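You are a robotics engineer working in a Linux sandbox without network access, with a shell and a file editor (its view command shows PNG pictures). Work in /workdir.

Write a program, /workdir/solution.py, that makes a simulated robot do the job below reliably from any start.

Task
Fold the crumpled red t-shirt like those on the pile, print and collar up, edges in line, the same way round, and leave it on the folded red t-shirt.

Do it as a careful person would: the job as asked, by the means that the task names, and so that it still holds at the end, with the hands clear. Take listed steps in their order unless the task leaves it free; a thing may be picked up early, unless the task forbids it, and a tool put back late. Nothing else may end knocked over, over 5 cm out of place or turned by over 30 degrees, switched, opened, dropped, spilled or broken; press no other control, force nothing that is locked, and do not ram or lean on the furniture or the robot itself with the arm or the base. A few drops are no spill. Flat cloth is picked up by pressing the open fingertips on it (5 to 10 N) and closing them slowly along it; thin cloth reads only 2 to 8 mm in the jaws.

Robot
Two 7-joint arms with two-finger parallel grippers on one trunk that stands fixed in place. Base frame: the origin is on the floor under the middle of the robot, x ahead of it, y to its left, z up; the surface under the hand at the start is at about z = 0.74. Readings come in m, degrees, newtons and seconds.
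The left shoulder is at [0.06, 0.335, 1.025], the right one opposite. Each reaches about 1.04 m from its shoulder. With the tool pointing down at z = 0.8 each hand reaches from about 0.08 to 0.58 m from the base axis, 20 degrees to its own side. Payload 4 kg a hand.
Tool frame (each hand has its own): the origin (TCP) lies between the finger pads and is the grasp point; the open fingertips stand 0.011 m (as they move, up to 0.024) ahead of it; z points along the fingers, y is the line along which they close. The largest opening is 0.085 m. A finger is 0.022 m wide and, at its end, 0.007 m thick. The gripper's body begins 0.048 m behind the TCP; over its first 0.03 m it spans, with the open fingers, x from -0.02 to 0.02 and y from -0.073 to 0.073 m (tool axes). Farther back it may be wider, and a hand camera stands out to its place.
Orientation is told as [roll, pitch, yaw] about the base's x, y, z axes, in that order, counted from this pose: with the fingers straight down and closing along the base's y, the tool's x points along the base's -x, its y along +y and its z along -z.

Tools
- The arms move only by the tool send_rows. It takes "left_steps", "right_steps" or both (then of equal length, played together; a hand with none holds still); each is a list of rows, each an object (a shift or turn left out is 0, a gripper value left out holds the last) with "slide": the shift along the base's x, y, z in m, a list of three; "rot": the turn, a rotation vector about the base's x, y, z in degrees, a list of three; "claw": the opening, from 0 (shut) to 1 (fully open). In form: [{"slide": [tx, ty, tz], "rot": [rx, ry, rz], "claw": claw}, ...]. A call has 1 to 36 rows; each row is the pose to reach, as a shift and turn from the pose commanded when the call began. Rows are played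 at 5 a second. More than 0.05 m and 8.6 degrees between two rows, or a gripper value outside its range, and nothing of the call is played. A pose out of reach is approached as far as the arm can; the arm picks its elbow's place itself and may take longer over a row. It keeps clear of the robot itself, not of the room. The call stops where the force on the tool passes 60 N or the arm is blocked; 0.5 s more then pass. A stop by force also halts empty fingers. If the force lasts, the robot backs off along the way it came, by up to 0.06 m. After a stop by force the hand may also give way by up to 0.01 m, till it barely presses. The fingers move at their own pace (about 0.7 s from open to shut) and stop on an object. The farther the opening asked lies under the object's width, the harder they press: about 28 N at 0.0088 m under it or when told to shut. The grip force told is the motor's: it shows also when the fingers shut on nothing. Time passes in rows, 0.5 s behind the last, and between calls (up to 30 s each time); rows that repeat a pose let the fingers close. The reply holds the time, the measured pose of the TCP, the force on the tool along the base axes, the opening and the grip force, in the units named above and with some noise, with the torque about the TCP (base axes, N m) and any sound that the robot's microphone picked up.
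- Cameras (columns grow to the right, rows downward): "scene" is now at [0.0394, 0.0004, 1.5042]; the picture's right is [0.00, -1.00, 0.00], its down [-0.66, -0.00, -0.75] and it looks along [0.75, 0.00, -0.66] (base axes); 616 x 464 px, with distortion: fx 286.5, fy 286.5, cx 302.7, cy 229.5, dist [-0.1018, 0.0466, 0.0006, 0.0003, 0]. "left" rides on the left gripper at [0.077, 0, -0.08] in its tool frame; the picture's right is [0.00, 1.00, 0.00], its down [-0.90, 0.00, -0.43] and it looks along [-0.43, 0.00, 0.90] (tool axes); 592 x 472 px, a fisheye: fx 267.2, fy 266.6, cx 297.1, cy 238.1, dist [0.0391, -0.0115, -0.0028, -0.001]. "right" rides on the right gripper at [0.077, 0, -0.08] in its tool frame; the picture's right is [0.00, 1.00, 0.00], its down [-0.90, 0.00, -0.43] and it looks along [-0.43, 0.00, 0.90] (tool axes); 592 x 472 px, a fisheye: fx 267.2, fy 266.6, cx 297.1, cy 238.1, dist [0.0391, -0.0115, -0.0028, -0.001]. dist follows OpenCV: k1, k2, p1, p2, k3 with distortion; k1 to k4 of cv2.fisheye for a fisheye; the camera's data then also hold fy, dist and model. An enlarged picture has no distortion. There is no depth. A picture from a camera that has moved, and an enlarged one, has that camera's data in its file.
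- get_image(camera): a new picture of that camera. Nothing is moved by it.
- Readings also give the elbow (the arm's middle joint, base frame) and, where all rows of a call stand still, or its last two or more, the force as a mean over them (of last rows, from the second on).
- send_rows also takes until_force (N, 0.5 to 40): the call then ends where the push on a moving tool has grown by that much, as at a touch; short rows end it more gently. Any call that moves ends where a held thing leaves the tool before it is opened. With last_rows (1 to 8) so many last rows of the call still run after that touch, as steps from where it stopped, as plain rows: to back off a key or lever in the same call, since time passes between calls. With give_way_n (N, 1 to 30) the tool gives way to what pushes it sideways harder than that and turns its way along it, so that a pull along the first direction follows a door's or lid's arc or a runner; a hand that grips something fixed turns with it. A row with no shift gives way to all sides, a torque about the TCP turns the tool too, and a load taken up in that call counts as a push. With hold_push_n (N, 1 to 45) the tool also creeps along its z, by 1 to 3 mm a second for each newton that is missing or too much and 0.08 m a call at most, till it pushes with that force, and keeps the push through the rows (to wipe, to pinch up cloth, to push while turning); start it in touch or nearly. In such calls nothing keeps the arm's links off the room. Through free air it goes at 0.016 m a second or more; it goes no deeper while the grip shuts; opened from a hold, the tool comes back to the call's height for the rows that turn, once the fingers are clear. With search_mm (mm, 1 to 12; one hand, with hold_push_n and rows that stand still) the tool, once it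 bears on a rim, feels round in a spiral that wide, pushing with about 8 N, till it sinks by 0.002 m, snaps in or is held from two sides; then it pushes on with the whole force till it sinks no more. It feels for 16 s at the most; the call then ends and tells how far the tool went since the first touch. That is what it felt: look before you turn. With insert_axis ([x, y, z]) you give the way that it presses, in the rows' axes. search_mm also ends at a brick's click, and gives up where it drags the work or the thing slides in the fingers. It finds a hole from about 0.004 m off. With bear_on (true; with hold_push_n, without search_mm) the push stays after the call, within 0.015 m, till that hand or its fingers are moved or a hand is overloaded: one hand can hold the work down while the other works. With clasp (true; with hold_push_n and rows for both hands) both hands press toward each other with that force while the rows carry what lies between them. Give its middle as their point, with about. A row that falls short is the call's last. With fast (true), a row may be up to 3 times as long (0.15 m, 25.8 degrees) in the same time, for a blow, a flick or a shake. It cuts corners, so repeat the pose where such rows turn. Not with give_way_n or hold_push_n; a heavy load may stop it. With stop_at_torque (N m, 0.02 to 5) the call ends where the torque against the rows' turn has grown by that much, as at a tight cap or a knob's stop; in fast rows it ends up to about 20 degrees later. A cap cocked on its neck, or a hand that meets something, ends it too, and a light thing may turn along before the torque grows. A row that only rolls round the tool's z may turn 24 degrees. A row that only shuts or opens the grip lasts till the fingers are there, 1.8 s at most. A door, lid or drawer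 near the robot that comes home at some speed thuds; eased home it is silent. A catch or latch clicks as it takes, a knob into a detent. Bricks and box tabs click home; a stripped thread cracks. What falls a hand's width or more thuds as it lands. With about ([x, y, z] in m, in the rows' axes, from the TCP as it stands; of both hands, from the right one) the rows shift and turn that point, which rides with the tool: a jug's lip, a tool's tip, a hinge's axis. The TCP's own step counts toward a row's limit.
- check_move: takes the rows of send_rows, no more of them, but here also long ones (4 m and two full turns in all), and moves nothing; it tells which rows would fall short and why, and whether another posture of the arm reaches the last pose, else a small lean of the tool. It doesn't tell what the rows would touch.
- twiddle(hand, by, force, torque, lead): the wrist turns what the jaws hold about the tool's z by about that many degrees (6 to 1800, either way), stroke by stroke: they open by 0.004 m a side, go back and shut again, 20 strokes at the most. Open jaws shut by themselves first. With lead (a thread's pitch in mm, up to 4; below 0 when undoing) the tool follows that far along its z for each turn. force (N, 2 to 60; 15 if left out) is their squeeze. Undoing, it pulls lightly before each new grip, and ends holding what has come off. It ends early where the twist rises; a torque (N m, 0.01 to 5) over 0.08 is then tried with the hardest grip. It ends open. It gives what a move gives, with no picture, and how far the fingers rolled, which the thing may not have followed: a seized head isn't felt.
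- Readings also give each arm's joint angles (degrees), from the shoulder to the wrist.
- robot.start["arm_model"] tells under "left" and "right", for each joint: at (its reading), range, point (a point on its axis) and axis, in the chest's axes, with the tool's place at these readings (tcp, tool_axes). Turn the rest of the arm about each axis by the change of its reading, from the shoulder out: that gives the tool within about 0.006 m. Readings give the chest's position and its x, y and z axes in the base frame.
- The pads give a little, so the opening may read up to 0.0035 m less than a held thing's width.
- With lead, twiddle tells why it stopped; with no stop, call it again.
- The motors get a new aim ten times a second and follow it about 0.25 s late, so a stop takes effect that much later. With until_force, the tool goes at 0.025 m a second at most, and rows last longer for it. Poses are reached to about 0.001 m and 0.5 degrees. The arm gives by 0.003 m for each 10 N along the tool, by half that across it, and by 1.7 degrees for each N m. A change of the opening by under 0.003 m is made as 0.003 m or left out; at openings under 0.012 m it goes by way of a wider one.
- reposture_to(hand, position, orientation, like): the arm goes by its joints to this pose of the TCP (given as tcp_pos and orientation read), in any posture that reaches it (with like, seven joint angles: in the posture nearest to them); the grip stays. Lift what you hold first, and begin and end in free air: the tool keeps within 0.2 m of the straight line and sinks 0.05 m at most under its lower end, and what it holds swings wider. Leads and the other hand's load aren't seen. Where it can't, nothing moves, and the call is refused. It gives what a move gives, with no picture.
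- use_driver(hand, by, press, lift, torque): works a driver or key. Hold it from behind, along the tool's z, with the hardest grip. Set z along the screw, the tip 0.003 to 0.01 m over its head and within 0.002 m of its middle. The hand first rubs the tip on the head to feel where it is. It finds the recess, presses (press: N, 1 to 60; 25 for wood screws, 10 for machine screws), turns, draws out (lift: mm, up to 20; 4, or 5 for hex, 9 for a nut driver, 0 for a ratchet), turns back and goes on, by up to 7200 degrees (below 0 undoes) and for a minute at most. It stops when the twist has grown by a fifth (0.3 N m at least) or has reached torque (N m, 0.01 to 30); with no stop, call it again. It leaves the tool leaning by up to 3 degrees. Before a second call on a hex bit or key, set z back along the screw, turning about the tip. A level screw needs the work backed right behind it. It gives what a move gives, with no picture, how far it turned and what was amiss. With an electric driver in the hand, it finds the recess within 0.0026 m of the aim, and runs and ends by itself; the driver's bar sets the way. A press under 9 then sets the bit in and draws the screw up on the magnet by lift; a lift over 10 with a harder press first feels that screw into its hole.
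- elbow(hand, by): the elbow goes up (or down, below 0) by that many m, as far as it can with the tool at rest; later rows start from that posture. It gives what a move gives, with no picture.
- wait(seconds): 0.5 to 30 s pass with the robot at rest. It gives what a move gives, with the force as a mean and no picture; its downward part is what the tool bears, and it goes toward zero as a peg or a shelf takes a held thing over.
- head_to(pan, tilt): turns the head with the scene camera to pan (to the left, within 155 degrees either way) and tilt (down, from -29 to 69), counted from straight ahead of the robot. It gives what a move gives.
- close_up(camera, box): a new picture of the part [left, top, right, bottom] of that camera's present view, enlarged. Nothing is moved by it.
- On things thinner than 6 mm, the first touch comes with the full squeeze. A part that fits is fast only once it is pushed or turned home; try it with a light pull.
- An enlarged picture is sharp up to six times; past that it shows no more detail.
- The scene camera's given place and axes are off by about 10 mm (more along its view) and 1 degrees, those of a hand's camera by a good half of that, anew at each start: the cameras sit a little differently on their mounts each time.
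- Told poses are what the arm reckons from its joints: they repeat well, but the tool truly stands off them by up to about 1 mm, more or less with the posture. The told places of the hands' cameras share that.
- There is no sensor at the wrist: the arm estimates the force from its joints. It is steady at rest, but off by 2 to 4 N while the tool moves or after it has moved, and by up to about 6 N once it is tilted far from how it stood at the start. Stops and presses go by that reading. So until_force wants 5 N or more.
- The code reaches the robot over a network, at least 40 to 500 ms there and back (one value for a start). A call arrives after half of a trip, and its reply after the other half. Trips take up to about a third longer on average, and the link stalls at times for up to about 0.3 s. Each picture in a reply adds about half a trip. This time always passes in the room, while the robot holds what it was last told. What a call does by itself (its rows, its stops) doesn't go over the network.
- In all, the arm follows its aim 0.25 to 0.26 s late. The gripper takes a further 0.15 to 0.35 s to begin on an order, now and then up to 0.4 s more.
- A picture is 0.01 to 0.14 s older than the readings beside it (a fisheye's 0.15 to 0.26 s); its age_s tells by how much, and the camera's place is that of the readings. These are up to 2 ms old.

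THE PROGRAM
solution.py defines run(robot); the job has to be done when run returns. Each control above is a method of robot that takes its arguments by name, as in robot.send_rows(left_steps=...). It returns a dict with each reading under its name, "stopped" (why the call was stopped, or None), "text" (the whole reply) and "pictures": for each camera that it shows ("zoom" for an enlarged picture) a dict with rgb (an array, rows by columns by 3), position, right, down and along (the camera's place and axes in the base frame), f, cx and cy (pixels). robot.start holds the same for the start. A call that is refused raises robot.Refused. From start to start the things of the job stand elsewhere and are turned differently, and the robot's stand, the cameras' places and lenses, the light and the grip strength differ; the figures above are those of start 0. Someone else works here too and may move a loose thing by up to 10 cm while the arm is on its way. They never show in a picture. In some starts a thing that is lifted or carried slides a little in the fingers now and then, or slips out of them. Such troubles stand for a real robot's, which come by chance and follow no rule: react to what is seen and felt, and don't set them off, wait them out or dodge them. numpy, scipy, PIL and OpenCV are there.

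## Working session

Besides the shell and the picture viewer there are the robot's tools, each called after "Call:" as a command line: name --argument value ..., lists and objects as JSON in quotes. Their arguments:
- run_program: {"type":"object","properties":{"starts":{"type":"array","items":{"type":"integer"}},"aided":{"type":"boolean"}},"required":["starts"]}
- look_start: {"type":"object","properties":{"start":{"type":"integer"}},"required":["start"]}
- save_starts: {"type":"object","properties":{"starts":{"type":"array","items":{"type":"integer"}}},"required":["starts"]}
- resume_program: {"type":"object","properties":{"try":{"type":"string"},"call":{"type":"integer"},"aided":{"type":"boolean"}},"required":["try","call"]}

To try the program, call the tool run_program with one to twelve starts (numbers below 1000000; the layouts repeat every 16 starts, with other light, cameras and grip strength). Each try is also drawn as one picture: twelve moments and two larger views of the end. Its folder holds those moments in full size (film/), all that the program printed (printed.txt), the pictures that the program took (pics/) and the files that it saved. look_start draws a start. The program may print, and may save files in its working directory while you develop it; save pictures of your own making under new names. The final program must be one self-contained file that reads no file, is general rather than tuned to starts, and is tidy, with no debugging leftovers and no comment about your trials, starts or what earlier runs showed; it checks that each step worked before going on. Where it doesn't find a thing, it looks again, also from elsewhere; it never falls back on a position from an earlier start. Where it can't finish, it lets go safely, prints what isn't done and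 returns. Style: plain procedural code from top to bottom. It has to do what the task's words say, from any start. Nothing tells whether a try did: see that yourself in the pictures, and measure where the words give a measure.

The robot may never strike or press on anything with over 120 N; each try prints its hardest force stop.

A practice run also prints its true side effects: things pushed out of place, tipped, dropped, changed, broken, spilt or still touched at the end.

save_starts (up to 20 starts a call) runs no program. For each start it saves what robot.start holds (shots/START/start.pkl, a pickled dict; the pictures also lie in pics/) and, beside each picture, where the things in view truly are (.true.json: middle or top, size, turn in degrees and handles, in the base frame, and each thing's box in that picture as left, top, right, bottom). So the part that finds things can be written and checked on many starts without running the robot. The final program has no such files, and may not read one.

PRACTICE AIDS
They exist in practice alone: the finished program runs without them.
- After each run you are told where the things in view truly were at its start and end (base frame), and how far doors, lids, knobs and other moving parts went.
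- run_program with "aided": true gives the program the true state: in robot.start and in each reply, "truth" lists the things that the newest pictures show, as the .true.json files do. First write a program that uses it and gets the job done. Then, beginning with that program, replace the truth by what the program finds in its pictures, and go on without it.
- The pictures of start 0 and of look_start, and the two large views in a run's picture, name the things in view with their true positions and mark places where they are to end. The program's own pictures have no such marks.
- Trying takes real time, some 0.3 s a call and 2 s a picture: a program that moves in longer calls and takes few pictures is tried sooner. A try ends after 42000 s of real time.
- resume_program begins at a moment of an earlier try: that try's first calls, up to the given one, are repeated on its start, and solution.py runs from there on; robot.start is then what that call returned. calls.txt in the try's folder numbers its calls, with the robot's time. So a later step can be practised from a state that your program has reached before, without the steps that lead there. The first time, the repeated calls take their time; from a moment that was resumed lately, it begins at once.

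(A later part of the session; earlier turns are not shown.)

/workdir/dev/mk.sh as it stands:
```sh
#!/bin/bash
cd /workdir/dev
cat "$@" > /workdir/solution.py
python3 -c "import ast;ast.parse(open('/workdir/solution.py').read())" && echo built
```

```bash
cd /workdir && cat src/e_job.py
```

```text
# ---------------------------------------------------------------- finding things

V = dict(lift=0.46, span=0.457, far=0.27, room=0.225, rev=0.125, fwd=0.08, collarbite=0.014, tipbite=0.014, hemhalf=0.078, slhalf=0.082, tidy='pull', pull=0.04,
         cuffbite=0.02, cuffz=0.012, cuffz2=0.018, cuffcomb=0.03, cufflean=0, cuffat=0.55, front=0.203, hemz=0.026)


def note(*a):
    pass


def find_shirts():
    """Rough places of the pile and of the loose shirt, from the head's camera."""
    move({hand: [parked(hand)] for hand in SIDE}, fast=True)
    for pan, tilt in ((0, 48), (30, 48), (-30, 48), (0, 32), (0, 62)):
        STATE['robot'].head_to(pan=pan, tilt=tilt)
        found = shirts_in(picture('scene'))
        if len(found) > 1 and 'pile' in STATE:
            found.sort(key=lambda f: np.linalg.norm(f[1] - STATE['pile']))
        if len(found) > 1 and found[0][0] > 0.95:
            STATE['pile'], STATE['shirt'] = found[0][1], found[1][1]
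            return
    raise Trouble('the pile and the loose shirt are not both to be seen')


def look(z=0.005):
    """The loose shirt's outline and the share of print within it, seen from over its middle."""
    for _ in range(4):
        aim = STATE['shirt']
        pic = view('right', aim + (0.02, 0))
        try:
            contour = contour_near(pic, aim, z)
        except Trouble:
            find_shirts()
            continue
        shape = evenly(on_plane(pic, contour, z))
        STATE['shirt'] = (shape.min(0) + shape.max(0)) / 2
        if np.all(np.abs(STATE['shirt'] - aim) < 0.27 - np.minimum(np.ptp(shape, axis=0) / 2, 0.235)):
            return shape, print_in(pic, contour)[1]
    raise Trouble('the shirt is not to be seen whole')


def calibrate(hand):
    """Find how a hand's camera sits on its mount, from three views of the shirt."""
    STATE['fix'].pop(hand, None)
    views = (((0, 0), -80 * SIDE[hand]), ((0.02, -0.08 * SIDE[hand]), 0), ((0.02, 0.08 * SIDE[hand]), 0))
    STATE['fix'][hand] = mount_error([view(hand, STATE['shirt'] + d, yaw) for d, yaw in views], STATE['shirt'])
    note('fix', hand, STATE['fix'][hand] * 1000)


def choose_place():
    """Where the collar is to lie while the shirt is folded: on the table, in reach, and clear of the pile."""
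    for aside in (0.0, 0.1, 0.2):
        xy = STATE['shirt'] + (-0.03, aside)
        edge = table_edge(view('right', xy), xy + (0.06, 0.15))
        if edge is not None:
            STATE['place'] = np.array([max(edge + 0.015, 0.28), min(STATE['pile'][1] - 0.425, max(0, STATE['shirt'][1] + 0.2))])
            note('edge', edge, 'place', STATE['place'])
            return
    raise Trouble("the table's edge is not to be seen")


def pile_outline(z):
    """A picture of the pile from above and its pixel outline."""
    for _ in range(3):
        pic = view('left', STATE['pile'] - (0.04, 0))
        hull = hull_of(contour_near(pic, STATE['pile'], z))
        aim, STATE['pile'] = STATE['pile'], box_around(on_plane(pic, hull, z))[0]
        if np.linalg.norm(STATE['pile'] - aim) < 0.03:
            break
    return pic, hull


def measure_pile():
    """Middle, way to the collar, length, width and height of the pile."""
    pic, hull = pile_outline(0.05)
    height = height_of([pic, view('left', STATE['pile'] - (0.03, 0.15))], STATE['pile'])
    middle, way, length, width = box_around(on_plane(pic, hull, height - 0.006))
    if length < width:
        way, length, width = left_of(way), width, length
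    print_at = on_plane(pic, print_in(pic, hull)[0], height).mean(0)
    note('pile', middle, heading(way), length, width, height, (middle - print_at) @ way)
    return middle, way * np.sign((middle - print_at) @ way), length, width, height


# ---------------------------------------------------------------- from the heap to lying flat

def tip_grip(hand, tip, out, deeper):
    return grip(hand, tip - out * (V['tipbite'] + deeper), heading(out) + 90, slack=20)


def trail(hand, side, yaw):
    """Let the shirt hang from one hand and lay it down in a line, the held end to that side."""
    way = toward(100 * side)
    end = STATE['place'] + (max(0.11, 0.45 - STATE['place'][0]), 0.21 * side - 0.02)
    STATE['shirt'] = end - way * 0.22
    p = STATE[hand]
    need(move({hand: [placed(p, p[:2], max(p[2], 0.18)), pose(end - way * 0.38, V['lift'], (p[3] + 2 * yaw) / 3)]}, hold=1), 'the shirt slipped')
    carry_out({hand: [pose(end - way * 0.38, 0.39, yaw), pose(end - way * 0.17, 0.13, yaw), pose(end, 0.008, yaw)]}, {hand: way * 0.015})


def draw_out(tip, out, deeper):
    """Lift the shirt by one tip and trail it to the left, so that the tip farthest from it comes to lie on the right."""
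    hand = 'right' if tip[1] < 0.1 else 'left'
    g = tip_grip(hand, tip, out, deeper)
    pinch({hand: g}, 0.5, least=0.0016)
    trail(hand, 1, wrap(g[3] + wrap(100 - heading(out)), 20 if hand == 'right' else -20))


def ends_of(shape):
    """The tips at the left and the right end of the shirt, each with the way out of it."""
    k = (shape @ toward(-103)).argmax()
    a, b = farthest(shape, toward(100)), shape[k]
    return {'left': (a, unit(a - b)), 'right': (b, unit(unit(b - a) + way_out(shape, k)))}


def sleeves_of(shape):
    """The tips of the sleeves after a sleeve and a corner of the hem were spread: the free one lies farthest away."""
    k = shape[:, 0].argmax()
    near_it = shape[shape[:, 0] > shape[k, 0] - 0.05]
    hand = 'right' if near_it[:, 1].mean() > shape[k, 1] else 'left'
    return dict(ends_of(shape), **{hand: (shape[k], way_out(shape, k))})


def spread(tips, deeper):
    """Hang the shirt between two tips and lay it down, doubling back at the last so that the collar falls outward."""
    note('tips', tips['left'][0], tips['right'][0], np.linalg.norm(tips['left'][0] - tips['right'][0]))
    need(tips['left'][0][1] - tips['right'][0][1] > 0.16, 'the tips are too near each other for two hands')
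    pinch({hand: tip_grip(hand, *tips[hand], deeper) for hand in SIDE}, 0.45, least=0.0016)
    x, y = STATE['place'] + (V['room'], 0)
    STATE['shirt'] = np.array([x + 0.12, y])
    yaws = {hand: wrap(90, STATE[hand][3], 180) for hand in SIDE}

    def at(dx, z, lean=0.0):
        return {hand: pose((x + dx, y + s * (V['span'] / 2 - deeper)), z, yaws[hand], inward(hand, lean)) for hand, s in SIDE.items()}
    need(move(both({hand: shifted(STATE[hand], dz=0.15) for hand in SIDE}, at(0.08, 0.39, 15), at(V['far'], 0.37, 8)), hold=2), 'the shirt slipped')
    lay = [at(V['far'] - 0.04, 0.28, 8), at(0.08, V['rev'] + 0.025, 5), at(0, V['rev'] + 0.005), at(0, V['rev']), at(V['fwd'] * 0.6, V['rev'] / 2), at(V['fwd'], 0.008)]
    carry_out(both(*lay), {hand: inward(hand, -0.025) for hand in SIDE})


def pull_collar(points, deeper):
    """Slide the collar toward the robot, which opens the pleat behind it."""
    note('collar', *points)
    bite = np.array([V['collarbite'] + deeper, 0])
    slide('right', np.mean(points, 0) + bite, STATE['place'] + bite, heading(points[0] - points[1]), 90)
    STATE['shirt'] = STATE['place'] + (LENGTH / 2, 0)


def pull_hem(corners, by, deeper):
    """Draw the hem away from the robot by its corners; the sleeves and the collar trail out flat behind it."""
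    note('hem', *corners, by)
    across = unit(corners[0] - corners[1])
    bite = 0.022 + deeper
    grips = {hand: grip(hand, c - s * across * bite + left_of(across) * 0.018, heading(across), slack=20, camera=0) for (hand, s), c in zip(SIDE.items(), corners)}
    pinch(grips, (bite + 0.009) / 0.085, {hand: s * across for hand, s in SIDE.items()})
    x = min(max(g[0] for g in grips.values()) + by, 0.9)
    to = {hand: np.array([x, STATE['place'][1] + s * (0.155 - bite)]) for hand, s in SIDE.items()}
    ways = {hand: [placed(g, g[:2] + (to[hand] - g[:2]) * f, z, yaw=g[3] * (1 - f)) for f, z in ((0.2, 0.02), (0.7, 0.02), (1, 0.004))] for hand, g in grips.items()}
    carry_out(ways, {hand: inward(hand, -0.02) for hand in SIDE})
    STATE['shirt'] = STATE['shirt'] + (by, 0)


def tidy(shape, hem, deeper):
    neck, up, across = frame_of(shape, None)
    if V['tidy'] == 'pull':
        pull_hem(hem, V['pull'], deeper)
    if V['tidy'] == 'slide':
        p = np.mean(hem, 0) + up * 0.025
        slide('right', p, p - up * V['pull'], 90, 90)
        STATE['shirt'] = STATE['shirt'] + (V['pull'], 0)
    if V['tidy'] == 'sleeves':
        for hand, s in SIDE.items():
            edge, out = cuff_of(shape, neck, up, s * across)
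            slide(hand, edge - out * 0.022, neck - up * (CUFF[0] - 0.012) + s * across * (CUFF[1] + 0.012), heading(out) + 90, heading(s * across - up * 0.4) + 90, 0.3)


def lies_flat(shape):
    """Whether body and sleeves all have their full size."""
    neck, up, across = frame_of(shape, None)
    lengths = [(neck - edge_from(shape, neck + across * a, -up)) @ up for a in (0.125, 0, -0.125)]
    widths = [(edge_from(shape, neck - up * d, across) - edge_from(shape, neck - up * d, -across)) @ across for d in (0.25, 0.32, 0.39)]
    sleeves = [((shape - neck) @ (s * across)).max() for s in (1, -1)]
    note('flat', neck, heading(up), np.array(lengths), np.array(widths), np.array(sleeves), 'area', area_of(shape))
    return min(lengths) > LENGTH - 0.045 and lengths[1] > LENGTH - 0.03 and min(widths) > 0.275 and min(sleeves) > 0.19


def put_down():
    """Lay down whatever the hands still hold, and let go; tells whether the shirt was left drawn out in a line."""
    high = [hand for hand in SIDE if holds(hand) and STATE[hand][2] > 0.05]
    for hand in SIDE:
        if hand not in high and STATE[hand][2] < 0.09:
            move({hand: letting_go(STATE[hand], (0, 0))})
    try:
        if len(high) == 1:
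            make_room(high)
            trail(high[0], SIDE[high[0]], STATE[high[0]][3])
        elif high:
            shift = STATE['place'] + (0.2, 0) - (STATE['left'][:2] + STATE['right'][:2]) / 2
            ways = {hand: [placed(p, p[:2] + shift + (dx, 0), z) for dx, z in ((0.1, max(p[2], 0.3)), (-0.1, 0.01))] for hand, p in ((h, STATE[h]) for h in SIDE)}
            carry_out(ways, dict.fromkeys(SIDE, (0, 0)))
    except Trouble:
        move({hand: letting_go(STATE[hand], (0, 0)) for hand in high})
        return False
    return len(high) == 1


def lay_flat():
    """Bring the shirt to lie flat and print down, with its collar toward the robot."""
    steps, misses = [], 0
    for _ in range(24):
        shape, printed = look(0.008)
        last = steps[-1] if steps else None
        wide = np.ptp(shape[:, 1]) > 0.39
        hem = hem_of(shape) if wide and last != 'draw' else None
        deeper = 0.005 * (misses % 3)
        note('state', steps, 'wide', wide, 'hem', hem is not None, 'collar', collar_of(shape) is not None, 'print', printed)
        try:
            if last == 'draw' and wide:
                spread(ends_of(shape), deeper)
                steps.append('spread')
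            elif hem and printed < 0.01 and len(steps) < 9:
                collar = collar_of(shape)
                opened_out = np.ptp(shape[:, 0]) > LENGTH - 0.035
                room = shape[:, 0].min() - STATE['place'][0]
                if 'right' not in STATE['fix']:
                    calibrate('right')
                elif collar and opened_out and last == 'hem' and lies_flat(shape):
                    return shape
                elif collar and not opened_out and room > 0.07:
                    pull_collar(collar, deeper)
                    steps.append('collar')
                elif last != 'hem':
                    if collar and opened_out:
                        tidy(shape, hem, deeper)
                    else:
                        pull_hem(hem, 0.07, deeper)
                    steps.append('hem')
                else:
                    spread(ends_of(shape), deeper)
                    steps.append('spread')
            elif last == 'spread' and wide and not hem and steps.count('spread') < 3:
                spread(sleeves_of(shape), deeper)
                steps.append('spread')
            else:
                lobes = lobes_of(shape)
                way = toward(0 if last == 'spread' and not hem else -100)
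                draw_out(*(max(lobes, key=lambda lobe: lobe[0] @ way) if steps else lobes[0]), deeper)
                steps = ['draw']
            misses = 0
        except Missed:
            misses += 1
        except Trouble as trouble:
            print('trying again:', trouble)
            steps = ['draw'] if put_down() else ['drop']
    raise Trouble('the shirt would not lie flat')


# ---------------------------------------------------------------- folding

def flip(hand, edge, out, bite, to, side, z, comb, lean=0.0):
    """Pinch an edge, turn it over toward the middle of the shirt and lay it down at `to`."""
    g = grip(hand, edge - out * bite, heading(out), slack=15, camera=0)
    out = jaw_line(g, out)
    pinch({hand: g}, (bite + 0.008) / 0.085, {hand: out})
    after = out - 2 * side * (out @ side)
    way = arc(g, to, 0.3 * np.linalg.norm(to - g[:2]) + 0.01, z, -after * lean, g[3] + wrap(heading(-after) - heading(out)), 6)
    carry_out({hand: way}, {hand: after * comb}, 0.3)


def cuff_of(shape, neck, up, side):
    """A point on the cuff, and the way out of it."""
    tip = farthest(shape, side)
    corner = farthest(shape[(shape - tip) @ side > -0.055], -up)
    out = unit(side - up * 0.5)
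    if np.linalg.norm(tip - corner) > 0.03:
        out = unit(out + toward(wrap(heading(tip - corner) + 90, heading(out), 180)))
    return edge_from(shape, tip + (corner - tip) * V['cuffat'], out, 0.01), out


def fold_sides(neck):
    """Fold in the corners of the hem, then the sleeves; gives the outline of the strip and the middle of its collar."""
    shape = look()[0]
    neck, up, across = frame_of(shape, neck)
    for part, hand in (('hem', 'right'), ('hem', 'left'), ('sleeve', 'right'), ('sleeve', 'left')):
        side = SIDE[hand] * across
        for attempt in range(4):
            corner = edge_from(shape, edge_from(shape, neck + side * 0.05, -up) + up * 0.03, side)
            if (corner - neck) @ side < 0.105 if part == 'hem' else (farthest(shape, side) - neck) @ side < 0.115:
                break
            need(attempt < 3, 'a side of the shirt does not stay folded')
            edge, out = (corner, side) if part == 'hem' else cuff_of(shape, neck, up, side)
            bite = V['cuffbite'] + 0.005 * attempt
            below, aside = (neck - edge + out * bite) @ up, (edge - out * bite - neck) @ side
            note('flip', part, hand, below, aside, wrap(heading(out) - heading(side)))
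            if part == 'sleeve' and aside > 0.16:
                below, aside = min(below, CUFF[0] + 0.005), max(aside, CUFF[1] - 0.005 * attempt)
            half, z, comb = (V['hemhalf'], 0.008, 0.025) if part == 'hem' else (V['slhalf'], V['cuffz'] if hand == 'right' else V['cuffz2'], V['cuffcomb'])
            try:
                flip(hand, edge, out, bite, neck - up * below + side * (2 * half - aside), side, z, comb, V['cufflean'] * (part == 'sleeve'))
            except Missed:
                pass
            shape = look()[0]
            neck = np.mean(collar_of(shape) or [neck], 0)
    return shape, neck


def fold_hem(shape, neck):
    """Lay the hem over to the collar; gives the outline of the packet."""
    neck, up, across = frame_of(shape, neck)
    note('strip', neck, heading(up), np.array([[(edge_from(shape, neck - up * a, s * across) - neck) @ across for s in (1, -1)] for a in (0.04, 0.1, 0.2, 0.3, 0.39)]))
    for attempt in range(3):
        bite = 0.02 + 0.005 * attempt
        grips, ways = {}, {}
        for hand, s in SIDE.items():
            side = edge_from(shape, edge_from(shape, neck + s * across * 0.04, -up) + up * 0.025, s * across)
            aside = max((side - neck) @ (s * across) - 0.02, 0.056)
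            held = edge_from(shape, neck + s * across * aside, -up) + up * bite
            g = grips[hand] = grip(hand, held, heading(up), lean=22, slack=60, camera=90)
            to = held + up * (2 * ((neck - held) @ up - V['front']) - 0.015)
            ways[hand] = arc(g, to, 0.11, V['hemz'], inward(hand, 28), wrap(heading(across), g[3], 180), 10)
        try:
            pinch(grips, (bite + 0.011) / 0.085, dict.fromkeys(SIDE, -up))
            carry_out(ways, dict.fromkeys(SIDE, up * 0.02))
            STATE['shirt'] = neck - up * 0.11
        except Missed:
            pass
        shape = look(0.012)[0]
        if np.ptp(shape @ up) < 0.26:
            return shape
        neck, up, across = frame_of(shape, neck)
    raise Trouble('the hem does not stay folded')


def deliver(pile, way, height):
    """Lift the packet by its fold and trail it onto the pile, which turns it print up."""
    leans = {'left': 12, 'right': 28}
    for attempt in range(3):
        middle, up, length, width = box_around(look(0.012)[0], 180)
        note('packet', middle, heading(up), length, width)
        fold = middle - up * (length / 2 - 0.012 - 0.004 * attempt)
        grips = {hand: grip(hand, fold - s * left_of(up) * 0.062, heading(up), leans[hand], 30, 90) for hand, s in SIDE.items()}
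        try:
            pinch(grips, 0.55, least=0.003)
            break
        except Missed:
            need(attempt < 2, 'the fingers get no hold on the folded shirt')

    def over(ahead, z):
        return {hand: placed(g, pile + way * (ahead + 0.029 - length / 2) + SIDE[hand] * left_of(way) * 0.062, height + z,
                             yaw=g[3] + wrap(heading(way) - heading(-up))) for hand, g in grips.items()}
    lift = [{hand: shifted(g, up * a, z) for hand, g in grips.items()} for a, z in ((0.01, 0.04), (0.07, 0.14), (0.16, 0.22), (0.17, height + 0.25))]
    need(move(both(*lift, over(0.21, 0.25)), hold=2), 'the shirt slipped')
    carry_out(both(over(0.21, 0.195), over(0.1, 0.11), over(0.02, 0.035), over(0, 0.014)), dict.fromkeys(SIDE, -way * 0.03), 0.4, 0.03)


def faults_on_pile(pile, way, length, width, height):
    """What is amiss with the shirt as it lies on the pile."""
    pic, hull = pile_outline(height + 0.01)
    shape = on_plane(pic, hull, height + 0.01) - pile
    beyond = [(shape @ w).max() - size / 2 for w, size in ((way, length), (-way, length), (left_of(way), width), (-left_of(way), width))]
    note('final', np.array(beyond), 'print', print_in(pic, hull)[1])
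    return ['its edges are not in line with the pile'] * bool(max(beyond) > 0.025) + ['its print is not up'] * bool(print_in(pic, hull)[1] < 0.08)


def run(robot):
    STATE.clear()
    STATE.update(robot=robot, reply=robot.start, fix={})
    for hand, s in SIDE.items():
        STATE[hand] = measured(hand, azimuth(hand, robot.start[hand + '_tcp_pos']) - s * robot.start[hand + '_joint angles'][6])
    faults = []
    for attempt in range(3):
        try:
            find_shirts()
            if 'place' not in STATE:
                choose_place()
            neck = np.mean(collar_of(lay_flat()), 0)
            calibrate('left')
            calibrate('right')
            fold_hem(*fold_sides(neck))
            pile, way, length, width, height = measure_pile()
            deliver(pile, way, height)
            faults = faults_on_pile(pile, way, length, width, height)
            break
        except Trouble as trouble:
            faults = [str(trouble)]
            put_down()
    move({hand: [parked(hand)] for hand in SIDE}, fast=True)
    print('not done: ' + '; '.join(faults) if faults else 'the shirt lies folded on the pile')
```

```bash
cd /workdir && cat src/b_arm.py src/d_grip.py src/v.py src/z_dev.py; cat src/mk.sh 2>/dev/null; cat mk.sh 2>/dev/null
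```

```text
# ---------------------------------------------------------------- arms

def pose(xy, z, yaw, lean=(0.0, 0.0), claw=np.nan):
    """Place and height of the fingertips, heading of the camera's side, lean of the fingers, opening."""
    return np.array([xy[0], xy[1], z, yaw, lean[0], lean[1], claw], float)


def shifted(p, dxy=(0, 0), dz=0.0, claw=np.nan, lean=None, yaw=None):
    return pose(p[:2] + dxy, p[2] + dz, p[3] if yaw is None else yaw, p[4:6] if lean is None else lean, claw)


def placed(p, xy, z, claw=np.nan, lean=None, yaw=None):
    return shifted(p, np.array(xy) - p[:2], z - p[2], claw, lean, yaw)


def inward(hand, amount):
    return np.array([0.0, -SIDE[hand] * amount])


def parked(hand):
    return pose((0.42, 0.44 * SIDE[hand]), 0.28, 0.0, claw=0.42)


def tool_axis(lean):
    a = np.radians(np.hypot(*lean))
    return np.r_[np.sin(a) * unit(lean), -np.cos(a)]


def tcp_of(p):
    return p[:3] + [0, 0, TABLE] - FINGER * tool_axis(p[4:6])


def rotation_of(p):
    return Rotation.from_rotvec([p[5], -p[4], 0], degrees=True) * Rotation.from_euler('z', p[3] + 180, degrees=True)


def measured(hand, near):
    """The pose that the last reply tells, with the heading taken nearest to `near`."""
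    R = Rotation.from_euler('xyz', STATE['reply'][hand + '_orientation'], degrees=True)
    z = R.apply([0, 0, -1])
    lean = unit(z[:2]) * np.degrees(np.arctan2(np.hypot(z[0], z[1]), -z[2]))
    upright = Rotation.from_rotvec([lean[1], -lean[0], 0], degrees=True).inv() * R
    tip = np.array(STATE['reply'][hand + '_tcp_pos']) + FINGER * z
    return pose(tip, tip[2] - TABLE, wrap(upright.as_euler('xyz', degrees=True)[2] - 180, near), lean)


def shoulder(hand):
    return np.array([0.06, 0.335 * SIDE[hand], 1.025 - TABLE])


def azimuth(hand, xy):
    return heading(np.array(xy[:2]) - shoulder(hand)[:2])


def reachable(hand, xyz, lean):
    """Whether the wrist is within the arm's span, and need not bend too far."""
    z = tool_axis(lean)
    arm = np.array(xyz[:3]) - 0.334 * z - shoulder(hand)
    d = np.linalg.norm(arm)
    if not 0.30 < d < 0.70:
        return False
    bend = np.arccos((d * d + 0.314 ** 2 - 0.421 ** 2) / (2 * d * 0.314))
    return np.degrees(np.arccos(z @ arm / d) - bend) < 100


def within_reach(hand, p):
    """The same pose, leaned no more than the arm needs."""
    out = toward(azimuth(hand, p))
    for a in sorted(range(-50, 81), key=abs):
        if reachable(hand, p, p[4:6] + out * a):
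            return np.r_[p[:4], p[4:6] + out * a, p[6]]
    return p


def row_to(begin, p):
    row = {'slide': (tcp_of(p) - tcp_of(begin)).tolist(), 'rot': (rotation_of(p) * rotation_of(begin).inv()).as_rotvec(degrees=True).tolist()}
    return row if np.isnan(p[6]) else dict(row, claw=float(np.clip(p[6], 0, 1)))


def play(paths, **options):
    """Send the poses as rows; tells whether all of them were played."""
    for first in range(0, max(len(p) for p in paths.values()), 36):
        part = {hand: path[first:first + 36] for hand, path in paths.items()}
        rows = {hand + '_steps': [row_to(STATE[hand], p) for p in path] for hand, path in part.items()}
        try:
            reply = STATE['reply'] = STATE['robot'].send_rows(**rows, **options)
        except STATE['robot'].Refused:
            return False
        if reply['stopped'] or 'out of reach' in reply['text']:
            STATE.update({hand: measured(hand, STATE[hand][3]) for hand in part})
            return False
        STATE.update({hand: shifted(path[-1]) for hand, path in part.items()})
    return True


def between(hand, p, q, n):
    """n poses from p to q, each leaned as far as the arm needs."""
    return [within_reach(hand, np.r_[p[:6] + (q - p)[:6] * i / n, q[6]]) for i in range(1, n + 1)]


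def move(ways, step=0.045, hold=0, **options):
    """Take each hand through its list of poses, in step with the other one."""
    step, turn = (0.11, 21.0) if options.get('fast') else (step, 8.0)
    paths = {hand: [STATE[hand]] for hand in ways}
    for k in range(max(len(w) for w in ways.values())):
        goal = {hand: within_reach(hand, w[min(k, len(w) - 1)]) for hand, w in ways.items()}
        for n in range(1, 80):
            legs = {hand: between(hand, paths[hand][-1], p, n) for hand, p in goal.items()}
            rows = np.vstack([np.diff(paths[hand][-1:] + leg, axis=0) for hand, leg in legs.items()])
            if np.linalg.norm(rows[:, :3], axis=1).max() <= step and np.linalg.norm(rows[:, 3:6], axis=1).max() <= turn:
                break
        for hand, leg in legs.items():
            paths[hand] += leg
    return play({hand: path[1:] + path[-1:] * hold for hand, path in paths.items()}, **options)


def both(*pairs):
    return {hand: [pair[hand] for pair in pairs] for hand in SIDE}


def picture(camera):
    return corrected(STATE['robot'].get_image(camera=camera)['pictures'][camera], STATE['fix'].get(camera, np.zeros(6)))


def view(hand, xy, yaw=0.0, z=0.28):
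    """A picture from a hand that points at xy; the other hand makes room."""
    out = toward(azimuth(hand, xy))
    for lean in range(45):
        p = pose(xy - out * z * np.tan(np.radians(lean)), z, yaw, out * lean, 1.0)
        if reachable(hand, p, p[4:6]):
            break
    else:
        p = pose(xy, z, yaw, claw=1.0)
    move({hand: [p], OTHER[hand]: [parked(OTHER[hand])]}, fast=True, hold=1)
    return picture(hand)


# ---------------------------------------------------------------- pinching cloth

def grip(hand, xy, closing, lean=0.0, slack=0, camera=None, z=0.001):
    """A pinch pose with both fingertips level, closing within `slack` of the heading `closing`.

    `lean` keeps the wrist over on the hand's own side; `camera` is the side wanted for the camera."""
    best = None
    for turn in range(-slack, slack + 1, 5):
        across = toward(closing + turn + 90)
        for a in range(-64, 65, 2):
            cost = (turn / 30) ** 2 + (a / 45) ** 2 + (max(0, lean + SIDE[hand] * across[1] * a) / 6) ** 2
            if (best is None or cost < best[0]) and all(reachable(hand, np.r_[xy, z + up], across * a) for up in (0, 0.05)):
                best = cost, closing + turn + 90, across * a
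    need(best is not None, 'the cloth is out of reach')
    yaw = wrap(best[1], azimuth(hand, xy) if camera is None else camera, 180)
    if toward(yaw) @ best[2] < -31:
        yaw += 180
    return pose(xy, z + 0.011 * np.sin(np.radians(np.hypot(*best[2]))), wrap(yaw, azimuth(hand, xy)), best[2])


def jaw_line(p, way):
    """The line along which the fingers close, pointing to the side of `way`."""
    return toward(wrap(p[3] + 90, heading(way), 180))


def opened(p, claw, dz=0.0):
    """The pose at this opening; open fingers are shorter, so the hand goes in a little."""
    q = shifted(p, dz=dz, claw=claw)
    q[:3] += tool_axis(p[4:6]) * (FINGER - np.interp(claw, [0, 0.3, 0.6, 1.0], [FINGER, 0.024, 0.0205, 0.011]))
    return q


def holds(hand, least=0.0008):
    return least < STATE['reply'][hand + '_gripper_width'] < 0.018


def make_room(hands):
    for hand in SIDE:
        if hand not in hands and np.linalg.norm((STATE[hand] - parked(hand))[:3]) > 0.05:
            move({hand: [parked(hand)]}, fast=True)


def slide(hand, xy, to, closing, closing_after, claw=1.0):
    """Press the open fingertips on the cloth and slide it over the table."""
    p, q = grip(hand, xy, closing, z=0.0), grip(hand, to, closing_after, z=0.0)
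    q[3] = wrap(q[3], p[3], 180)
    make_room([hand])
    need(move({hand: [opened(p, claw, 0.13), opened(p, claw, 0.06)]}, fast=True), 'the hand did not get over the cloth')
    down = opened(p, claw, 0.001)
    slid = move({hand: [opened(p, claw, 0.02), opened(p, claw, 0.006), down]}) and \
        move({hand: [down] * 3 + [opened(q, claw, 0.001)]}, 0.025, hold_push_n=7)
    move({hand: [shifted(STATE[hand], dz=0.08)]}, hold=1)
    STATE[hand] = measured(hand, STATE[hand][3])
    need(slid, 'the cloth did not slide the whole way')


def pinch(grips, claw, outs=None, least=0.0008):
    """Set the open fingertips on the cloth and close them along it.

    With `outs`, the inner finger stands still while the outer one sweeps the edge up to it."""
    def stage(hand, share, dz):
        aside = jaw_line(grips[hand], outs[hand]) * claw * share * 0.0425 if outs else (0, 0)
        return opened(shifted(grips[hand], aside), claw * share, dz)
    ways = {hand: [shifted(stage(hand, 1, 0.13), inward(hand, -0.04 * (len(grips) - 1)), claw=claw), stage(hand, 1, 0.06)] for hand in grips}
    make_room(grips)
    need(move(ways, fast=True), 'the hand did not get over the cloth')
    steps = ((1, 0.03), (1, 0.01), (1, 0.002), (0.85, -0.001), (0.55, 0), (0.25, -0.0005), (0, -0.001), (0, 0), (0, 0.001), (0, 0.002))
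    need(move({hand: [stage(hand, *s) for s in steps] for hand in grips}), 'the hand did not get down on the cloth')
    if not all(holds(hand, least) for hand in grips):
        move({hand: letting_go(STATE[hand], outs[hand] * 0.02 if outs else (0, 0), claw) for hand in grips})
        raise Missed('the fingers missed the cloth')


def letting_go(p, sweep, claw=0.35):
    """Poses that open the jaws, comb the cloth flat along `sweep` and rise."""
    steps = ((0.02, 0), (0.06, 0), (0.12, 0), (0.3, 0), (0.6, 0), (1.0, 0.002), (1.15, 0.02), (1.15, 0.055), (1.15, 0.09))
    return [shifted(p, np.array(sweep) * share, dz + 0.0003 * i, claw) for i, (share, dz) in enumerate(steps)]


def carry_out(ways, sweeps, claw=0.35, step=0.045):
    """Take held cloth through the poses, and let it go at the last one."""
    need(move({hand: w + letting_go(w[-1], sweeps[hand], claw) for hand, w in ways.items()}, step), 'the cloth did not go the whole way')


def arc(p, to, height, z, lean, yaw, n):
    """Poses from p over to `to` on half an ellipse."""
    return [placed(p, p[:2] + (to - p[:2]) * (1 - np.cos(np.pi * f)) / 2, p[2] + (z - p[2]) * f + height * np.sin(np.pi * f),
                   lean=p[4:6] + (lean - p[4:6]) * f, yaw=p[3] + (yaw - p[3]) * f) for f in np.linspace(0, 1, n + 1)[1:]]


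VARIANTS = {2: dict(tidy='slide'), 3: dict(tidy='sleeves'), 4: dict(tidy='slide', rev=0.135, fwd=0.09), 5: dict(tidy='sleeves'), 6: dict(tidy='none', rev=0.135, fwd=0.09), 7: dict(pull=0.06), 8: dict(tidy='sleeves', cuffat=0.7),
            12: dict(cuffat=0.7, rev=0.135, fwd=0.09), 14: dict(tidy='slide', pull=0.06), 15: dict(tidy='none', cuffat=0.7)}

# ================================================================ development only
import time as _time, inspect as _inspect
_T0 = _time.time()


def log(*a):
    with open('log.txt', 'a') as f:
        print(*[np.round(x, 3).tolist() if isinstance(x, (np.ndarray, np.floating, float)) else x for x in a], file=f)


def truth(name='red t-shirt'):
    for t in STATE.get('truth') or []:
        if t['name'] == name:
            return t


def _who():
    return '<'.join(f.function for f in _inspect.stack(0)[2:7] if f.function not in ('move', '_run_code', '<module>', '<listcomp>', 'run'))[:40]


_play, _picture, _need = play, picture, need


def play(paths, **o):
    if STATE['reply']['t'] > V.get('cap', 320):
        raise RuntimeError('time cap')
    ok = _play(paths, **o)
    r = STATE['reply']
    s = '[%s] t=%.1f real=%.0f %s' % (_who(), r['t'], _time.time() - _T0, (r.get('stopped') or '')[:90])
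    for h in paths:
        m = measured(h, STATE[h][3])
        s += ' | %s %s Fz=%s w=%.4f' % (h[0], ' '.join(['%.3f' % v for v in m[:3]] + ['%.0f' % v for v in m[3:6]]), r[h + '_ft_force'][2], r[h + '_gripper_width']) + ' q=' + ','.join('%.0f' % v for v in r[h + '_joint angles'])
    for line in r['text'].split('\n'):
        if line and not line.startswith(('t:', 'left_', 'right_', 'chest', 'head pan', 'right joints allow', 'left joints allow', 'stopped in')):
            s += '\n     ! ' + line[:300]
    log(s)
    return ok


def picture(camera):
    p = _picture(camera)
    t = truth()
    log('   pic', _who(), camera, 't=%.1f' % STATE['reply']['t'], *(['own', t.get('own_corners'), 'neck', t.get('neck'), 'open', t.get('lies_open'), 'top', t.get('top_z')] if t else []))
    return p


def need(condition, complaint):
    if not condition:
        log('TROUBLE', _who(), complaint)
    _need(condition, complaint)


_pinch = pinch


def pinch(*a, **k):
    try:
        _pinch(*a, **k)
    except Missed:
        log('TROUBLE missed', _who())
        raise


class _Spy:
    def __init__(self, robot):
        self._r = robot

    def __getattr__(self, name):
        f = getattr(self._r, name)
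        if name not in ('get_image', 'close_up'):
            return f

        def g(**k):
            r = f(**k)
            STATE['truth'] = r.get('truth')
            return r
        return g


_run = run


def run(robot):
    import traceback
    try:
        _run(_Spy(robot))
    except Exception as e:
        log(traceback.format_exc())
        print('CRASH', repr(e)[:100])


def note(*a):
    log('NOTE', *a)


_HEAPS = [(0.627, -0.26), (0.579, -0.314), (0.544, -0.339), (0.516, -0.38), (0.601, -0.26), (0.533, -0.163), (0.56, -0.315), (0.526, -0.3), (0.588, -0.369), (0.527, -0.272), (0.534, -0.335), (0.573, -0.181), (0.49, -0.259), (0.534, -0.149), (0.548, -0.3), (0.502, -0.209)]
_run2 = run


def run(robot):
    t = [t for t in robot.start.get('truth') or [] if t['name'] == 'red t-shirt']
    if t and 'VARIANTS' in globals():
        k = int(np.linalg.norm(np.array(_HEAPS) - t[0]['centre'][:2], axis=1).argmin())
        V.update(VARIANTS.get(k, {}))
        log('NOTE layout', k, VARIANTS.get(k))
    _run2(robot)
#!/bin/bash
cd /workdir/src
cat a_geo.py b_arm.py c_see.py "$@" > /workdir/solution.py
python3 -c "import ast;ast.parse(open('/workdir/solution.py').read())" && echo built
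```

Call:
run_program --starts '[80,81,82,83,84,85,86,87,88,92,94,95]' --aided true

```text
start 80: the program ran to its end; ended at 320 s after 127 calls; force stops 0; side effects: kids tee is still touched; picture: runs/023_start80/film.png
truly, at the start (base frame, m): red pile top [0.666, 0.37, 0.794], turned -90.0 degrees; red t-shirt middle [0.628, -0.26, 0.766], its own corners (two of the hem, then the upper outer ends) [[0.62, -0.277, 0.741], [0.679, -0.247, 0.741], [0.717, -0.228, 0.745], [0.55, -0.321, 0.741]], the middle of its top edge [0.742, -0.267, 0.741], 24% lying open; folded red t-shirt middle [0.661, 0.366, 0.783], turned -89.0 degrees; folded red t-shirt middle [0.671, 0.37, 0.762], turned -91.0 degrees; shirt board middle [0.666, 0.37, 0.746], turned -90.0 degrees
truly, at the end (base frame, m): red pile top [0.666, 0.37, 0.794], turned -90.0 degrees; red t-shirt middle [0.711, -0.015, 0.751], its own corners (two of the hem, then the upper outer ends) [[0.802, -0.13, 0.742], [0.744, -0.286, 0.744], [0.815, -0.036, 0.745], [0.712, 0.198, 0.746]], the middle of its top edge [0.71, 0.149, 0.748], 38% lying open; folded red t-shirt middle [0.661, 0.366, 0.783], turned -89.0 degrees; folded red t-shirt middle [0.671, 0.37, 0.762], turned -91.0 degrees; shirt board middle [0.666, 0.37, 0.746], turned -90.0 degrees
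trying again: the tips are too near each other for two hands
CRASH RuntimeError('time cap')

start 81: the program ran to its end; ended at 208 s after 92 calls; force stops 0; side effects: none; picture: runs/023_start81/film.png
truly, at the start (base frame, m): red pile top [0.516, 0.32, 0.794], turned -90.0 degrees; red t-shirt middle [0.579, -0.314, 0.766], its own corners (two of the hem, then the upper outer ends) [[0.578, -0.333, 0.741], [0.622, -0.283, 0.741], [0.65, -0.25, 0.745], [0.53, -0.399, 0.741]], the middle of its top edge [0.688, -0.278, 0.741], 24% lying open; folded red t-shirt middle [0.511, 0.316, 0.783], turned -89.0 degrees; folded red t-shirt middle [0.521, 0.32, 0.762], turned -91.0 degrees; shirt board middle [0.516, 0.32, 0.746], turned -90.0 degrees
truly, at the end (base frame, m): red pile top [0.516, 0.32, 0.794], turned -90.0 degrees; red t-shirt middle [0.502, 0.317, 0.808], its own corners (two of the hem, then the upper outer ends) [[0.589, 0.379, 0.799], [0.589, 0.291, 0.802], [0.545, 0.348, 0.814], [0.517, 0.272, 0.802]], the middle of its top edge [0.613, 0.318, 0.795], 26% lying open; folded red t-shirt middle [0.511, 0.316, 0.783], turned -89.0 degrees; folded red t-shirt middle [0.521, 0.32, 0.762], turned -91.0 degrees; shirt board middle [0.516, 0.32, 0.746], turned -90.0 degrees
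the shirt lies folded on the pile

start 82: the program ran to its end; ended at 321 s after 99 calls; force stops 0; side effects: none; picture: runs/023_start82/film.png
truly, at the start (base frame, m): red pile top [0.516, 0.32, 0.794], turned -90.0 degrees; red t-shirt middle [0.543, -0.339, 0.766], its own corners (two of the hem, then the upper outer ends) [[0.545, -0.358, 0.741], [0.583, -0.303, 0.741], [0.606, -0.268, 0.745], [0.505, -0.43, 0.741]], the middle of its top edge [0.648, -0.29, 0.741], 24% lying open; folded red t-shirt middle [0.511, 0.315, 0.783], turned -89.0 degrees; folded red t-shirt middle [0.521, 0.319, 0.762], turned -91.0 degrees; shirt board middle [0.516, 0.32, 0.746], turned -90.0 degrees
truly, at the end (base frame, m): red pile top [0.516, 0.32, 0.794], turned -90.0 degrees; red t-shirt middle [0.656, -0.09, 0.749], its own corners (two of the hem, then the upper outer ends) [[0.794, 0.066, 0.742], [0.789, -0.231, 0.747], [0.673, -0.324, 0.749], [0.647, 0.152, 0.743]], the middle of its top edge [0.599, -0.091, 0.746], 54% lying open; folded red t-shirt middle [0.511, 0.315, 0.783], turned -89.0 degrees; folded red t-shirt middle [0.521, 0.319, 0.762], turned -91.0 degrees; shirt board middle [0.516, 0.32, 0.746], turned -90.0 degrees
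trying again: the shirt slipped
CRASH RuntimeError('time cap')

start 83: the program ran to its end; ended at 322 s after 112 calls; force stops 0; side effects: none; picture: runs/023_start83/film.png
truly, at the start (base frame, m): red pile top [0.516, 0.32, 0.794], turned -90.0 degrees; red t-shirt middle [0.516, -0.38, 0.766], its own corners (two of the hem, then the upper outer ends) [[0.506, -0.396, 0.741], [0.569, -0.374, 0.741], [0.608, -0.359, 0.745], [0.431, -0.431, 0.741]], the middle of its top edge [0.629, -0.401, 0.741], 24% lying open; folded red t-shirt middle [0.511, 0.315, 0.783], turned -89.0 degrees; folded red t-shirt middle [0.521, 0.319, 0.762], turned -91.0 degrees; shirt board middle [0.516, 0.32, 0.746], turned -90.0 degrees
truly, at the end (base frame, m): red pile top [0.516, 0.32, 0.794], turned -90.0 degrees; red t-shirt middle [0.491, -0.172, 0.756], its own corners (two of the hem, then the upper outer ends) [[0.531, -0.173, 0.774], [0.439, 0.089, 0.754], [0.504, -0.189, 0.741], [0.464, -0.233, 0.744]], the middle of its top edge [0.598, -0.303, 0.745], 41% lying open; folded red t-shirt middle [0.511, 0.315, 0.783], turned -89.0 degrees; folded red t-shirt middle [0.521, 0.319, 0.762], turned -91.0 degrees; shirt board middle [0.516, 0.32, 0.746], turned -90.0 degrees
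CRASH RuntimeError('time cap')

start 84: the program ran to its end; ended at 209 s after 93 calls; force stops 0; side effects: none; picture: runs/023_start84/film.png
truly, at the start (base frame, m): red pile top [0.565, 0.365, 0.794], turned -91.0 degrees; red t-shirt middle [0.601, -0.26, 0.766], its own corners (two of the hem, then the upper outer ends) [[0.597, -0.279, 0.741], [0.649, -0.237, 0.741], [0.682, -0.21, 0.745], [0.538, -0.336, 0.741]], the middle of its top edge [0.715, -0.243, 0.741], 24% lying open; folded red t-shirt middle [0.559, 0.36, 0.783], turned -90.0 degrees; folded red t-shirt middle [0.569, 0.363, 0.762], turned -93.0 degrees; shirt board middle [0.565, 0.365, 0.746], turned -91.0 degrees
truly, at the end (base frame, m): red pile top [0.565, 0.365, 0.794], turned -91.0 degrees; red t-shirt middle [0.552, 0.365, 0.807], its own corners (two of the hem, then the upper outer ends) [[0.648, 0.383, 0.801], [0.633, 0.336, 0.805], [0.556, 0.418, 0.806], [0.59, 0.304, 0.813]], the middle of its top edge [0.666, 0.351, 0.795], 26% lying open; folded red t-shirt middle [0.559, 0.36, 0.783], turned -90.0 degrees; folded red t-shirt middle [0.569, 0.363, 0.762], turned -93.0 degrees; shirt board middle [0.565, 0.365, 0.746], turned -91.0 degrees
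the shirt lies folded on the pile

start 85: the program ran to its end; ended at 215 s after 99 calls; force stops 0; side effects: none; picture: runs/023_start85/film.png
truly, at the start (base frame, m): red pile top [0.516, 0.52, 0.794], turned -90.0 degrees; red t-shirt middle [0.533, -0.163, 0.766], its own corners (two of the hem, then the upper outer ends) [[0.531, -0.182, 0.741], [0.578, -0.135, 0.741], [0.608, -0.104, 0.745], [0.479, -0.246, 0.741]], the middle of its top edge [0.644, -0.134, 0.741], 24% lying open; folded red t-shirt middle [0.511, 0.515, 0.783], turned -89.0 degrees; folded red t-shirt middle [0.521, 0.519, 0.762], turned -91.0 degrees; shirt board middle [0.516, 0.52, 0.746], turned -90.0 degrees
truly, at the end (base frame, m): red pile top [0.516, 0.52, 0.794], turned -90.0 degrees; red t-shirt middle [0.496, 0.512, 0.807], its own corners (two of the hem, then the upper outer ends) [[0.596, 0.631, 0.79], [0.576, 0.501, 0.811], [0.499, 0.539, 0.803], [0.527, 0.469, 0.813]], the middle of its top edge [0.603, 0.494, 0.795], 29% lying open; folded red t-shirt middle [0.511, 0.515, 0.783], turned -89.0 degrees; folded red t-shirt middle [0.521, 0.519, 0.762], turned -91.0 degrees; shirt board middle [0.516, 0.52, 0.746], turned -90.0 degrees
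the shirt lies folded on the pile

start 86: the program ran to its end; ended at 327 s after 129 calls; force stops 0; side effects: kids tee is still touched; picture: runs/023_start86/film.png
truly, at the start (base frame, m): red pile top [0.516, 0.32, 0.794], turned -90.0 degrees; red t-shirt middle [0.559, -0.315, 0.766], its own corners (two of the hem, then the upper outer ends) [[0.547, -0.33, 0.741], [0.613, -0.317, 0.741], [0.654, -0.309, 0.745], [0.468, -0.353, 0.741]], the middle of its top edge [0.668, -0.354, 0.741], 24% lying open; folded red t-shirt middle [0.511, 0.315, 0.783], turned -89.0 degrees; folded red t-shirt middle [0.521, 0.319, 0.762], turned -91.0 degrees; shirt board middle [0.516, 0.32, 0.746], turned -90.0 degrees
truly, at the end (base frame, m): red pile top [0.516, 0.32, 0.794], turned -90.0 degrees; red t-shirt middle [0.498, -0.156, 0.756], its own corners (two of the hem, then the upper outer ends) [[0.487, -0.338, 0.741], [0.469, -0.203, 0.741], [0.448, 0.095, 0.752], [0.588, -0.221, 0.741]], the middle of its top edge [0.503, -0.106, 0.742], 37% lying open; folded red t-shirt middle [0.511, 0.315, 0.783], turned -89.0 degrees; folded red t-shirt middle [0.521, 0.319, 0.762], turned -91.0 degrees; shirt board middle [0.516, 0.32, 0.746], turned -90.0 degrees
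CRASH RuntimeError('time cap')

start 87: the program ran to its end; ended at 322 s after 177 calls; force stops 0; side effects: none; picture: runs/023_start87/film.png
truly, at the start (base frame, m): red pile top [0.566, 0.37, 0.794], turned -90.0 degrees; red t-shirt middle [0.526, -0.3, 0.766], its own corners (two of the hem, then the upper outer ends) [[0.523, -0.318, 0.741], [0.572, -0.272, 0.741], [0.602, -0.243, 0.745], [0.469, -0.38, 0.741]], the middle of its top edge [0.638, -0.273, 0.741], 24% lying open; folded red t-shirt middle [0.561, 0.365, 0.783], turned -89.0 degrees; folded red t-shirt middle [0.571, 0.369, 0.762], turned -91.0 degrees; shirt board middle [0.566, 0.37, 0.746], turned -90.0 degrees
truly, at the end (base frame, m): red pile top [0.566, 0.37, 0.794], turned -90.0 degrees; red t-shirt middle [0.523, -0.07, 0.745], its own corners (two of the hem, then the upper outer ends) [[0.728, 0.075, 0.744], [0.733, -0.22, 0.745], [0.435, -0.28, 0.751], [0.462, 0.105, 0.741]], the middle of its top edge [0.333, -0.074, 0.742], 87% lying open; folded red t-shirt middle [0.561, 0.365, 0.783], turned -89.0 degrees; folded red t-shirt middle [0.571, 0.369, 0.762], turned -91.0 degrees; shirt board middle [0.566, 0.37, 0.746], turned -90.0 degrees
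trying again: the hand did not get over the cloth
trying again: the hand did not get over the cloth
trying again: the hand did not get over the cloth
trying again: the hand did not get over the cloth
trying again: the hand did not get over the cloth
trying again: the hand did not get over the cloth
trying again: the hand did not get over the cloth
trying again: the hand did not get over the cloth
trying again: the hand did not get over the cloth
trying again: the hand did not get over the cloth
trying again: the hand did not get over the cloth
trying again: the hand did not get over the cloth
trying again: the hand did not get over the cloth
trying again: the hand did not get over the cloth
trying again: the hand did not get over the cloth
trying again: the hand did not get over the cloth
trying again: the hand did not get over the cloth
trying again: the hand did not get over the cloth
trying again: the hand did not get over the cloth
trying again: the hand did not get over the cloth
trying again: the hand did not get over the cloth
trying again: the hand did not get over the cloth
trying again: the hand did not get over the cloth
trying again: the hand did not get over the cloth
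trying again: the hand did not get over the cloth
trying again: the hand did not get over the cloth
trying again: the hand did not get over the cloth
trying again: the hand did not get over the cloth
trying again: the hand did not get over the cloth
trying again: the hand did not get over the cloth
trying again: the hand did not get over the cloth
trying again: the hand did not get over the cloth
trying again: the hand did not get over the cloth
trying again: the hand did not get over the cloth
trying again: the hand did not get over the cloth
trying again: the hand did not get over the cloth
trying again: the hand did not get over the cloth
trying again: the hand did not get over the cloth
trying again: the hand did not get over the cloth
trying again: the hand did not get over the cloth
trying again: the hand did not get over the cloth
trying again: the hand did not get over the cloth
trying again: the hand did not get over the cloth
trying again: the hand did not get over the cloth
trying again: the hand did not get over the cloth
trying again: the hand did not get over the cloth
CRASH RuntimeError('time cap')

start 88: the program ran to its end; ended at 218 s after 99 calls; force stops 0; side effects: none; picture: runs/023_start88/film.png
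truly, at the start (base frame, m): red pile top [0.615, 0.34, 0.794], turned -98.0 degrees; red t-shirt middle [0.588, -0.369, 0.766], its own corners (two of the hem, then the upper outer ends) [[0.582, -0.387, 0.741], [0.639, -0.352, 0.741], [0.674, -0.33, 0.745], [0.516, -0.437, 0.741]], the middle of its top edge [0.703, -0.367, 0.741], 24% lying open; folded red t-shirt middle [0.609, 0.337, 0.783], turned -97.0 degrees; folded red t-shirt middle [0.619, 0.333, 0.762], turned -99.0 degrees; shirt board middle [0.615, 0.34, 0.746], turned -98.0 degrees
truly, at the end (base frame, m): red pile top [0.615, 0.34, 0.794], turned -98.0 degrees; red t-shirt middle [0.603, 0.336, 0.807], its own corners (two of the hem, then the upper outer ends) [[0.701, 0.365, 0.798], [0.68, 0.295, 0.801], [0.619, 0.372, 0.806], [0.66, 0.293, 0.812]], the middle of its top edge [0.717, 0.316, 0.795], 27% lying open; folded red t-shirt middle [0.609, 0.336, 0.783], turned -97.0 degrees; folded red t-shirt middle [0.619, 0.333, 0.762], turned -99.0 degrees; shirt board middle [0.615, 0.34, 0.746], turned -98.0 degrees
the shirt lies folded on the pile

start 92: the program ran to its end; ended at 322 s after 101 calls; force stops 0; side effects: kids tee is still touched; picture: runs/023_start92/film.png
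truly, at the start (base frame, m): red pile top [0.466, 0.37, 0.794], turned -90.0 degrees; red t-shirt middle [0.49, -0.259, 0.766], its own corners (two of the hem, then the upper outer ends) [[0.485, -0.277, 0.741], [0.54, -0.24, 0.741], [0.575, -0.216, 0.745], [0.42, -0.328, 0.741]], the middle of its top edge [0.605, -0.253, 0.741], 24% lying open; folded red t-shirt middle [0.461, 0.365, 0.783], turned -89.0 degrees; folded red t-shirt middle [0.471, 0.37, 0.762], turned -91.0 degrees; shirt board middle [0.466, 0.37, 0.746], turned -90.0 degrees
truly, at the end (base frame, m): red pile top [0.466, 0.37, 0.794], turned -90.0 degrees; red t-shirt middle [0.775, -0.068, 1.03], its own corners (two of the hem, then the upper outer ends) [[0.752, -0.132, 0.97], [0.777, -0.283, 1.096], [0.789, -0.166, 0.822], [0.769, 0.189, 1.123]], the middle of its top edge [0.767, 0.064, 0.921], 13% lying open
CRASH RuntimeError('time cap')

start 94: the program ran to its end; ended at 201 s after 92 calls; force stops 0; side effects: none; picture: runs/023_start94/film.png
truly, at the start (base frame, m): red pile top [0.516, 0.292, 0.794], turned -95.0 degrees; red t-shirt middle [0.548, -0.3, 0.766], its own corners (two of the hem, then the upper outer ends) [[0.544, -0.319, 0.741], [0.596, -0.278, 0.741], [0.629, -0.251, 0.745], [0.484, -0.375, 0.741]], the middle of its top edge [0.662, -0.285, 0.741], 24% lying open; folded red t-shirt middle [0.51, 0.288, 0.783], turned -94.0 degrees; folded red t-shirt middle [0.52, 0.287, 0.762], turned -97.0 degrees; shirt board middle [0.516, 0.292, 0.746], turned -95.0 degrees
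truly, at the end (base frame, m): red pile top [0.516, 0.292, 0.794], turned -95.0 degrees; red t-shirt middle [0.501, 0.286, 0.807], its own corners (two of the hem, then the upper outer ends) [[0.583, 0.371, 0.796], [0.582, 0.215, 0.806], [0.532, 0.342, 0.815], [0.487, 0.29, 0.798]], the middle of its top edge [0.619, 0.273, 0.795], 30% lying open; folded red t-shirt middle [0.51, 0.288, 0.783], turned -94.0 degrees; folded red t-shirt middle [0.52, 0.287, 0.762], turned -97.0 degrees; shirt board middle [0.516, 0.292, 0.746], turned -95.0 degrees
the shirt lies folded on the pile

start 95: the program ran to its end; ended at 184 s after 89 calls; force stops 0; side effects: none; picture: runs/023_start95/film.png
truly, at the start (base frame, m): red pile top [0.516, 0.42, 0.794], turned -90.0 degrees; red t-shirt middle [0.502, -0.209, 0.766], its own corners (two of the hem, then the upper outer ends) [[0.493, -0.225, 0.741], [0.555, -0.2, 0.741], [0.594, -0.183, 0.745], [0.42, -0.264, 0.741]], the middle of its top edge [0.616, -0.225, 0.741], 24% lying open; folded red t-shirt middle [0.511, 0.415, 0.783], turned -89.0 degrees; folded red t-shirt middle [0.521, 0.419, 0.762], turned -91.0 degrees; shirt board middle [0.516, 0.42, 0.746], turned -90.0 degrees
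truly, at the end (base frame, m): red pile top [0.516, 0.42, 0.794], turned -90.0 degrees; red t-shirt middle [0.506, 0.417, 0.808], its own corners (two of the hem, then the upper outer ends) [[0.6, 0.455, 0.811], [0.605, 0.378, 0.807], [0.532, 0.437, 0.801], [0.484, 0.465, 0.803]], the middle of its top edge [0.618, 0.393, 0.799], 28% lying open; folded red t-shirt middle [0.511, 0.415, 0.783], turned -89.0 degrees; folded red t-shirt middle [0.521, 0.419, 0.762], turned -91.0 degrees; shirt board middle [0.516, 0.42, 0.746], turned -90.0 degrees
the shirt lies folded on the pile
```

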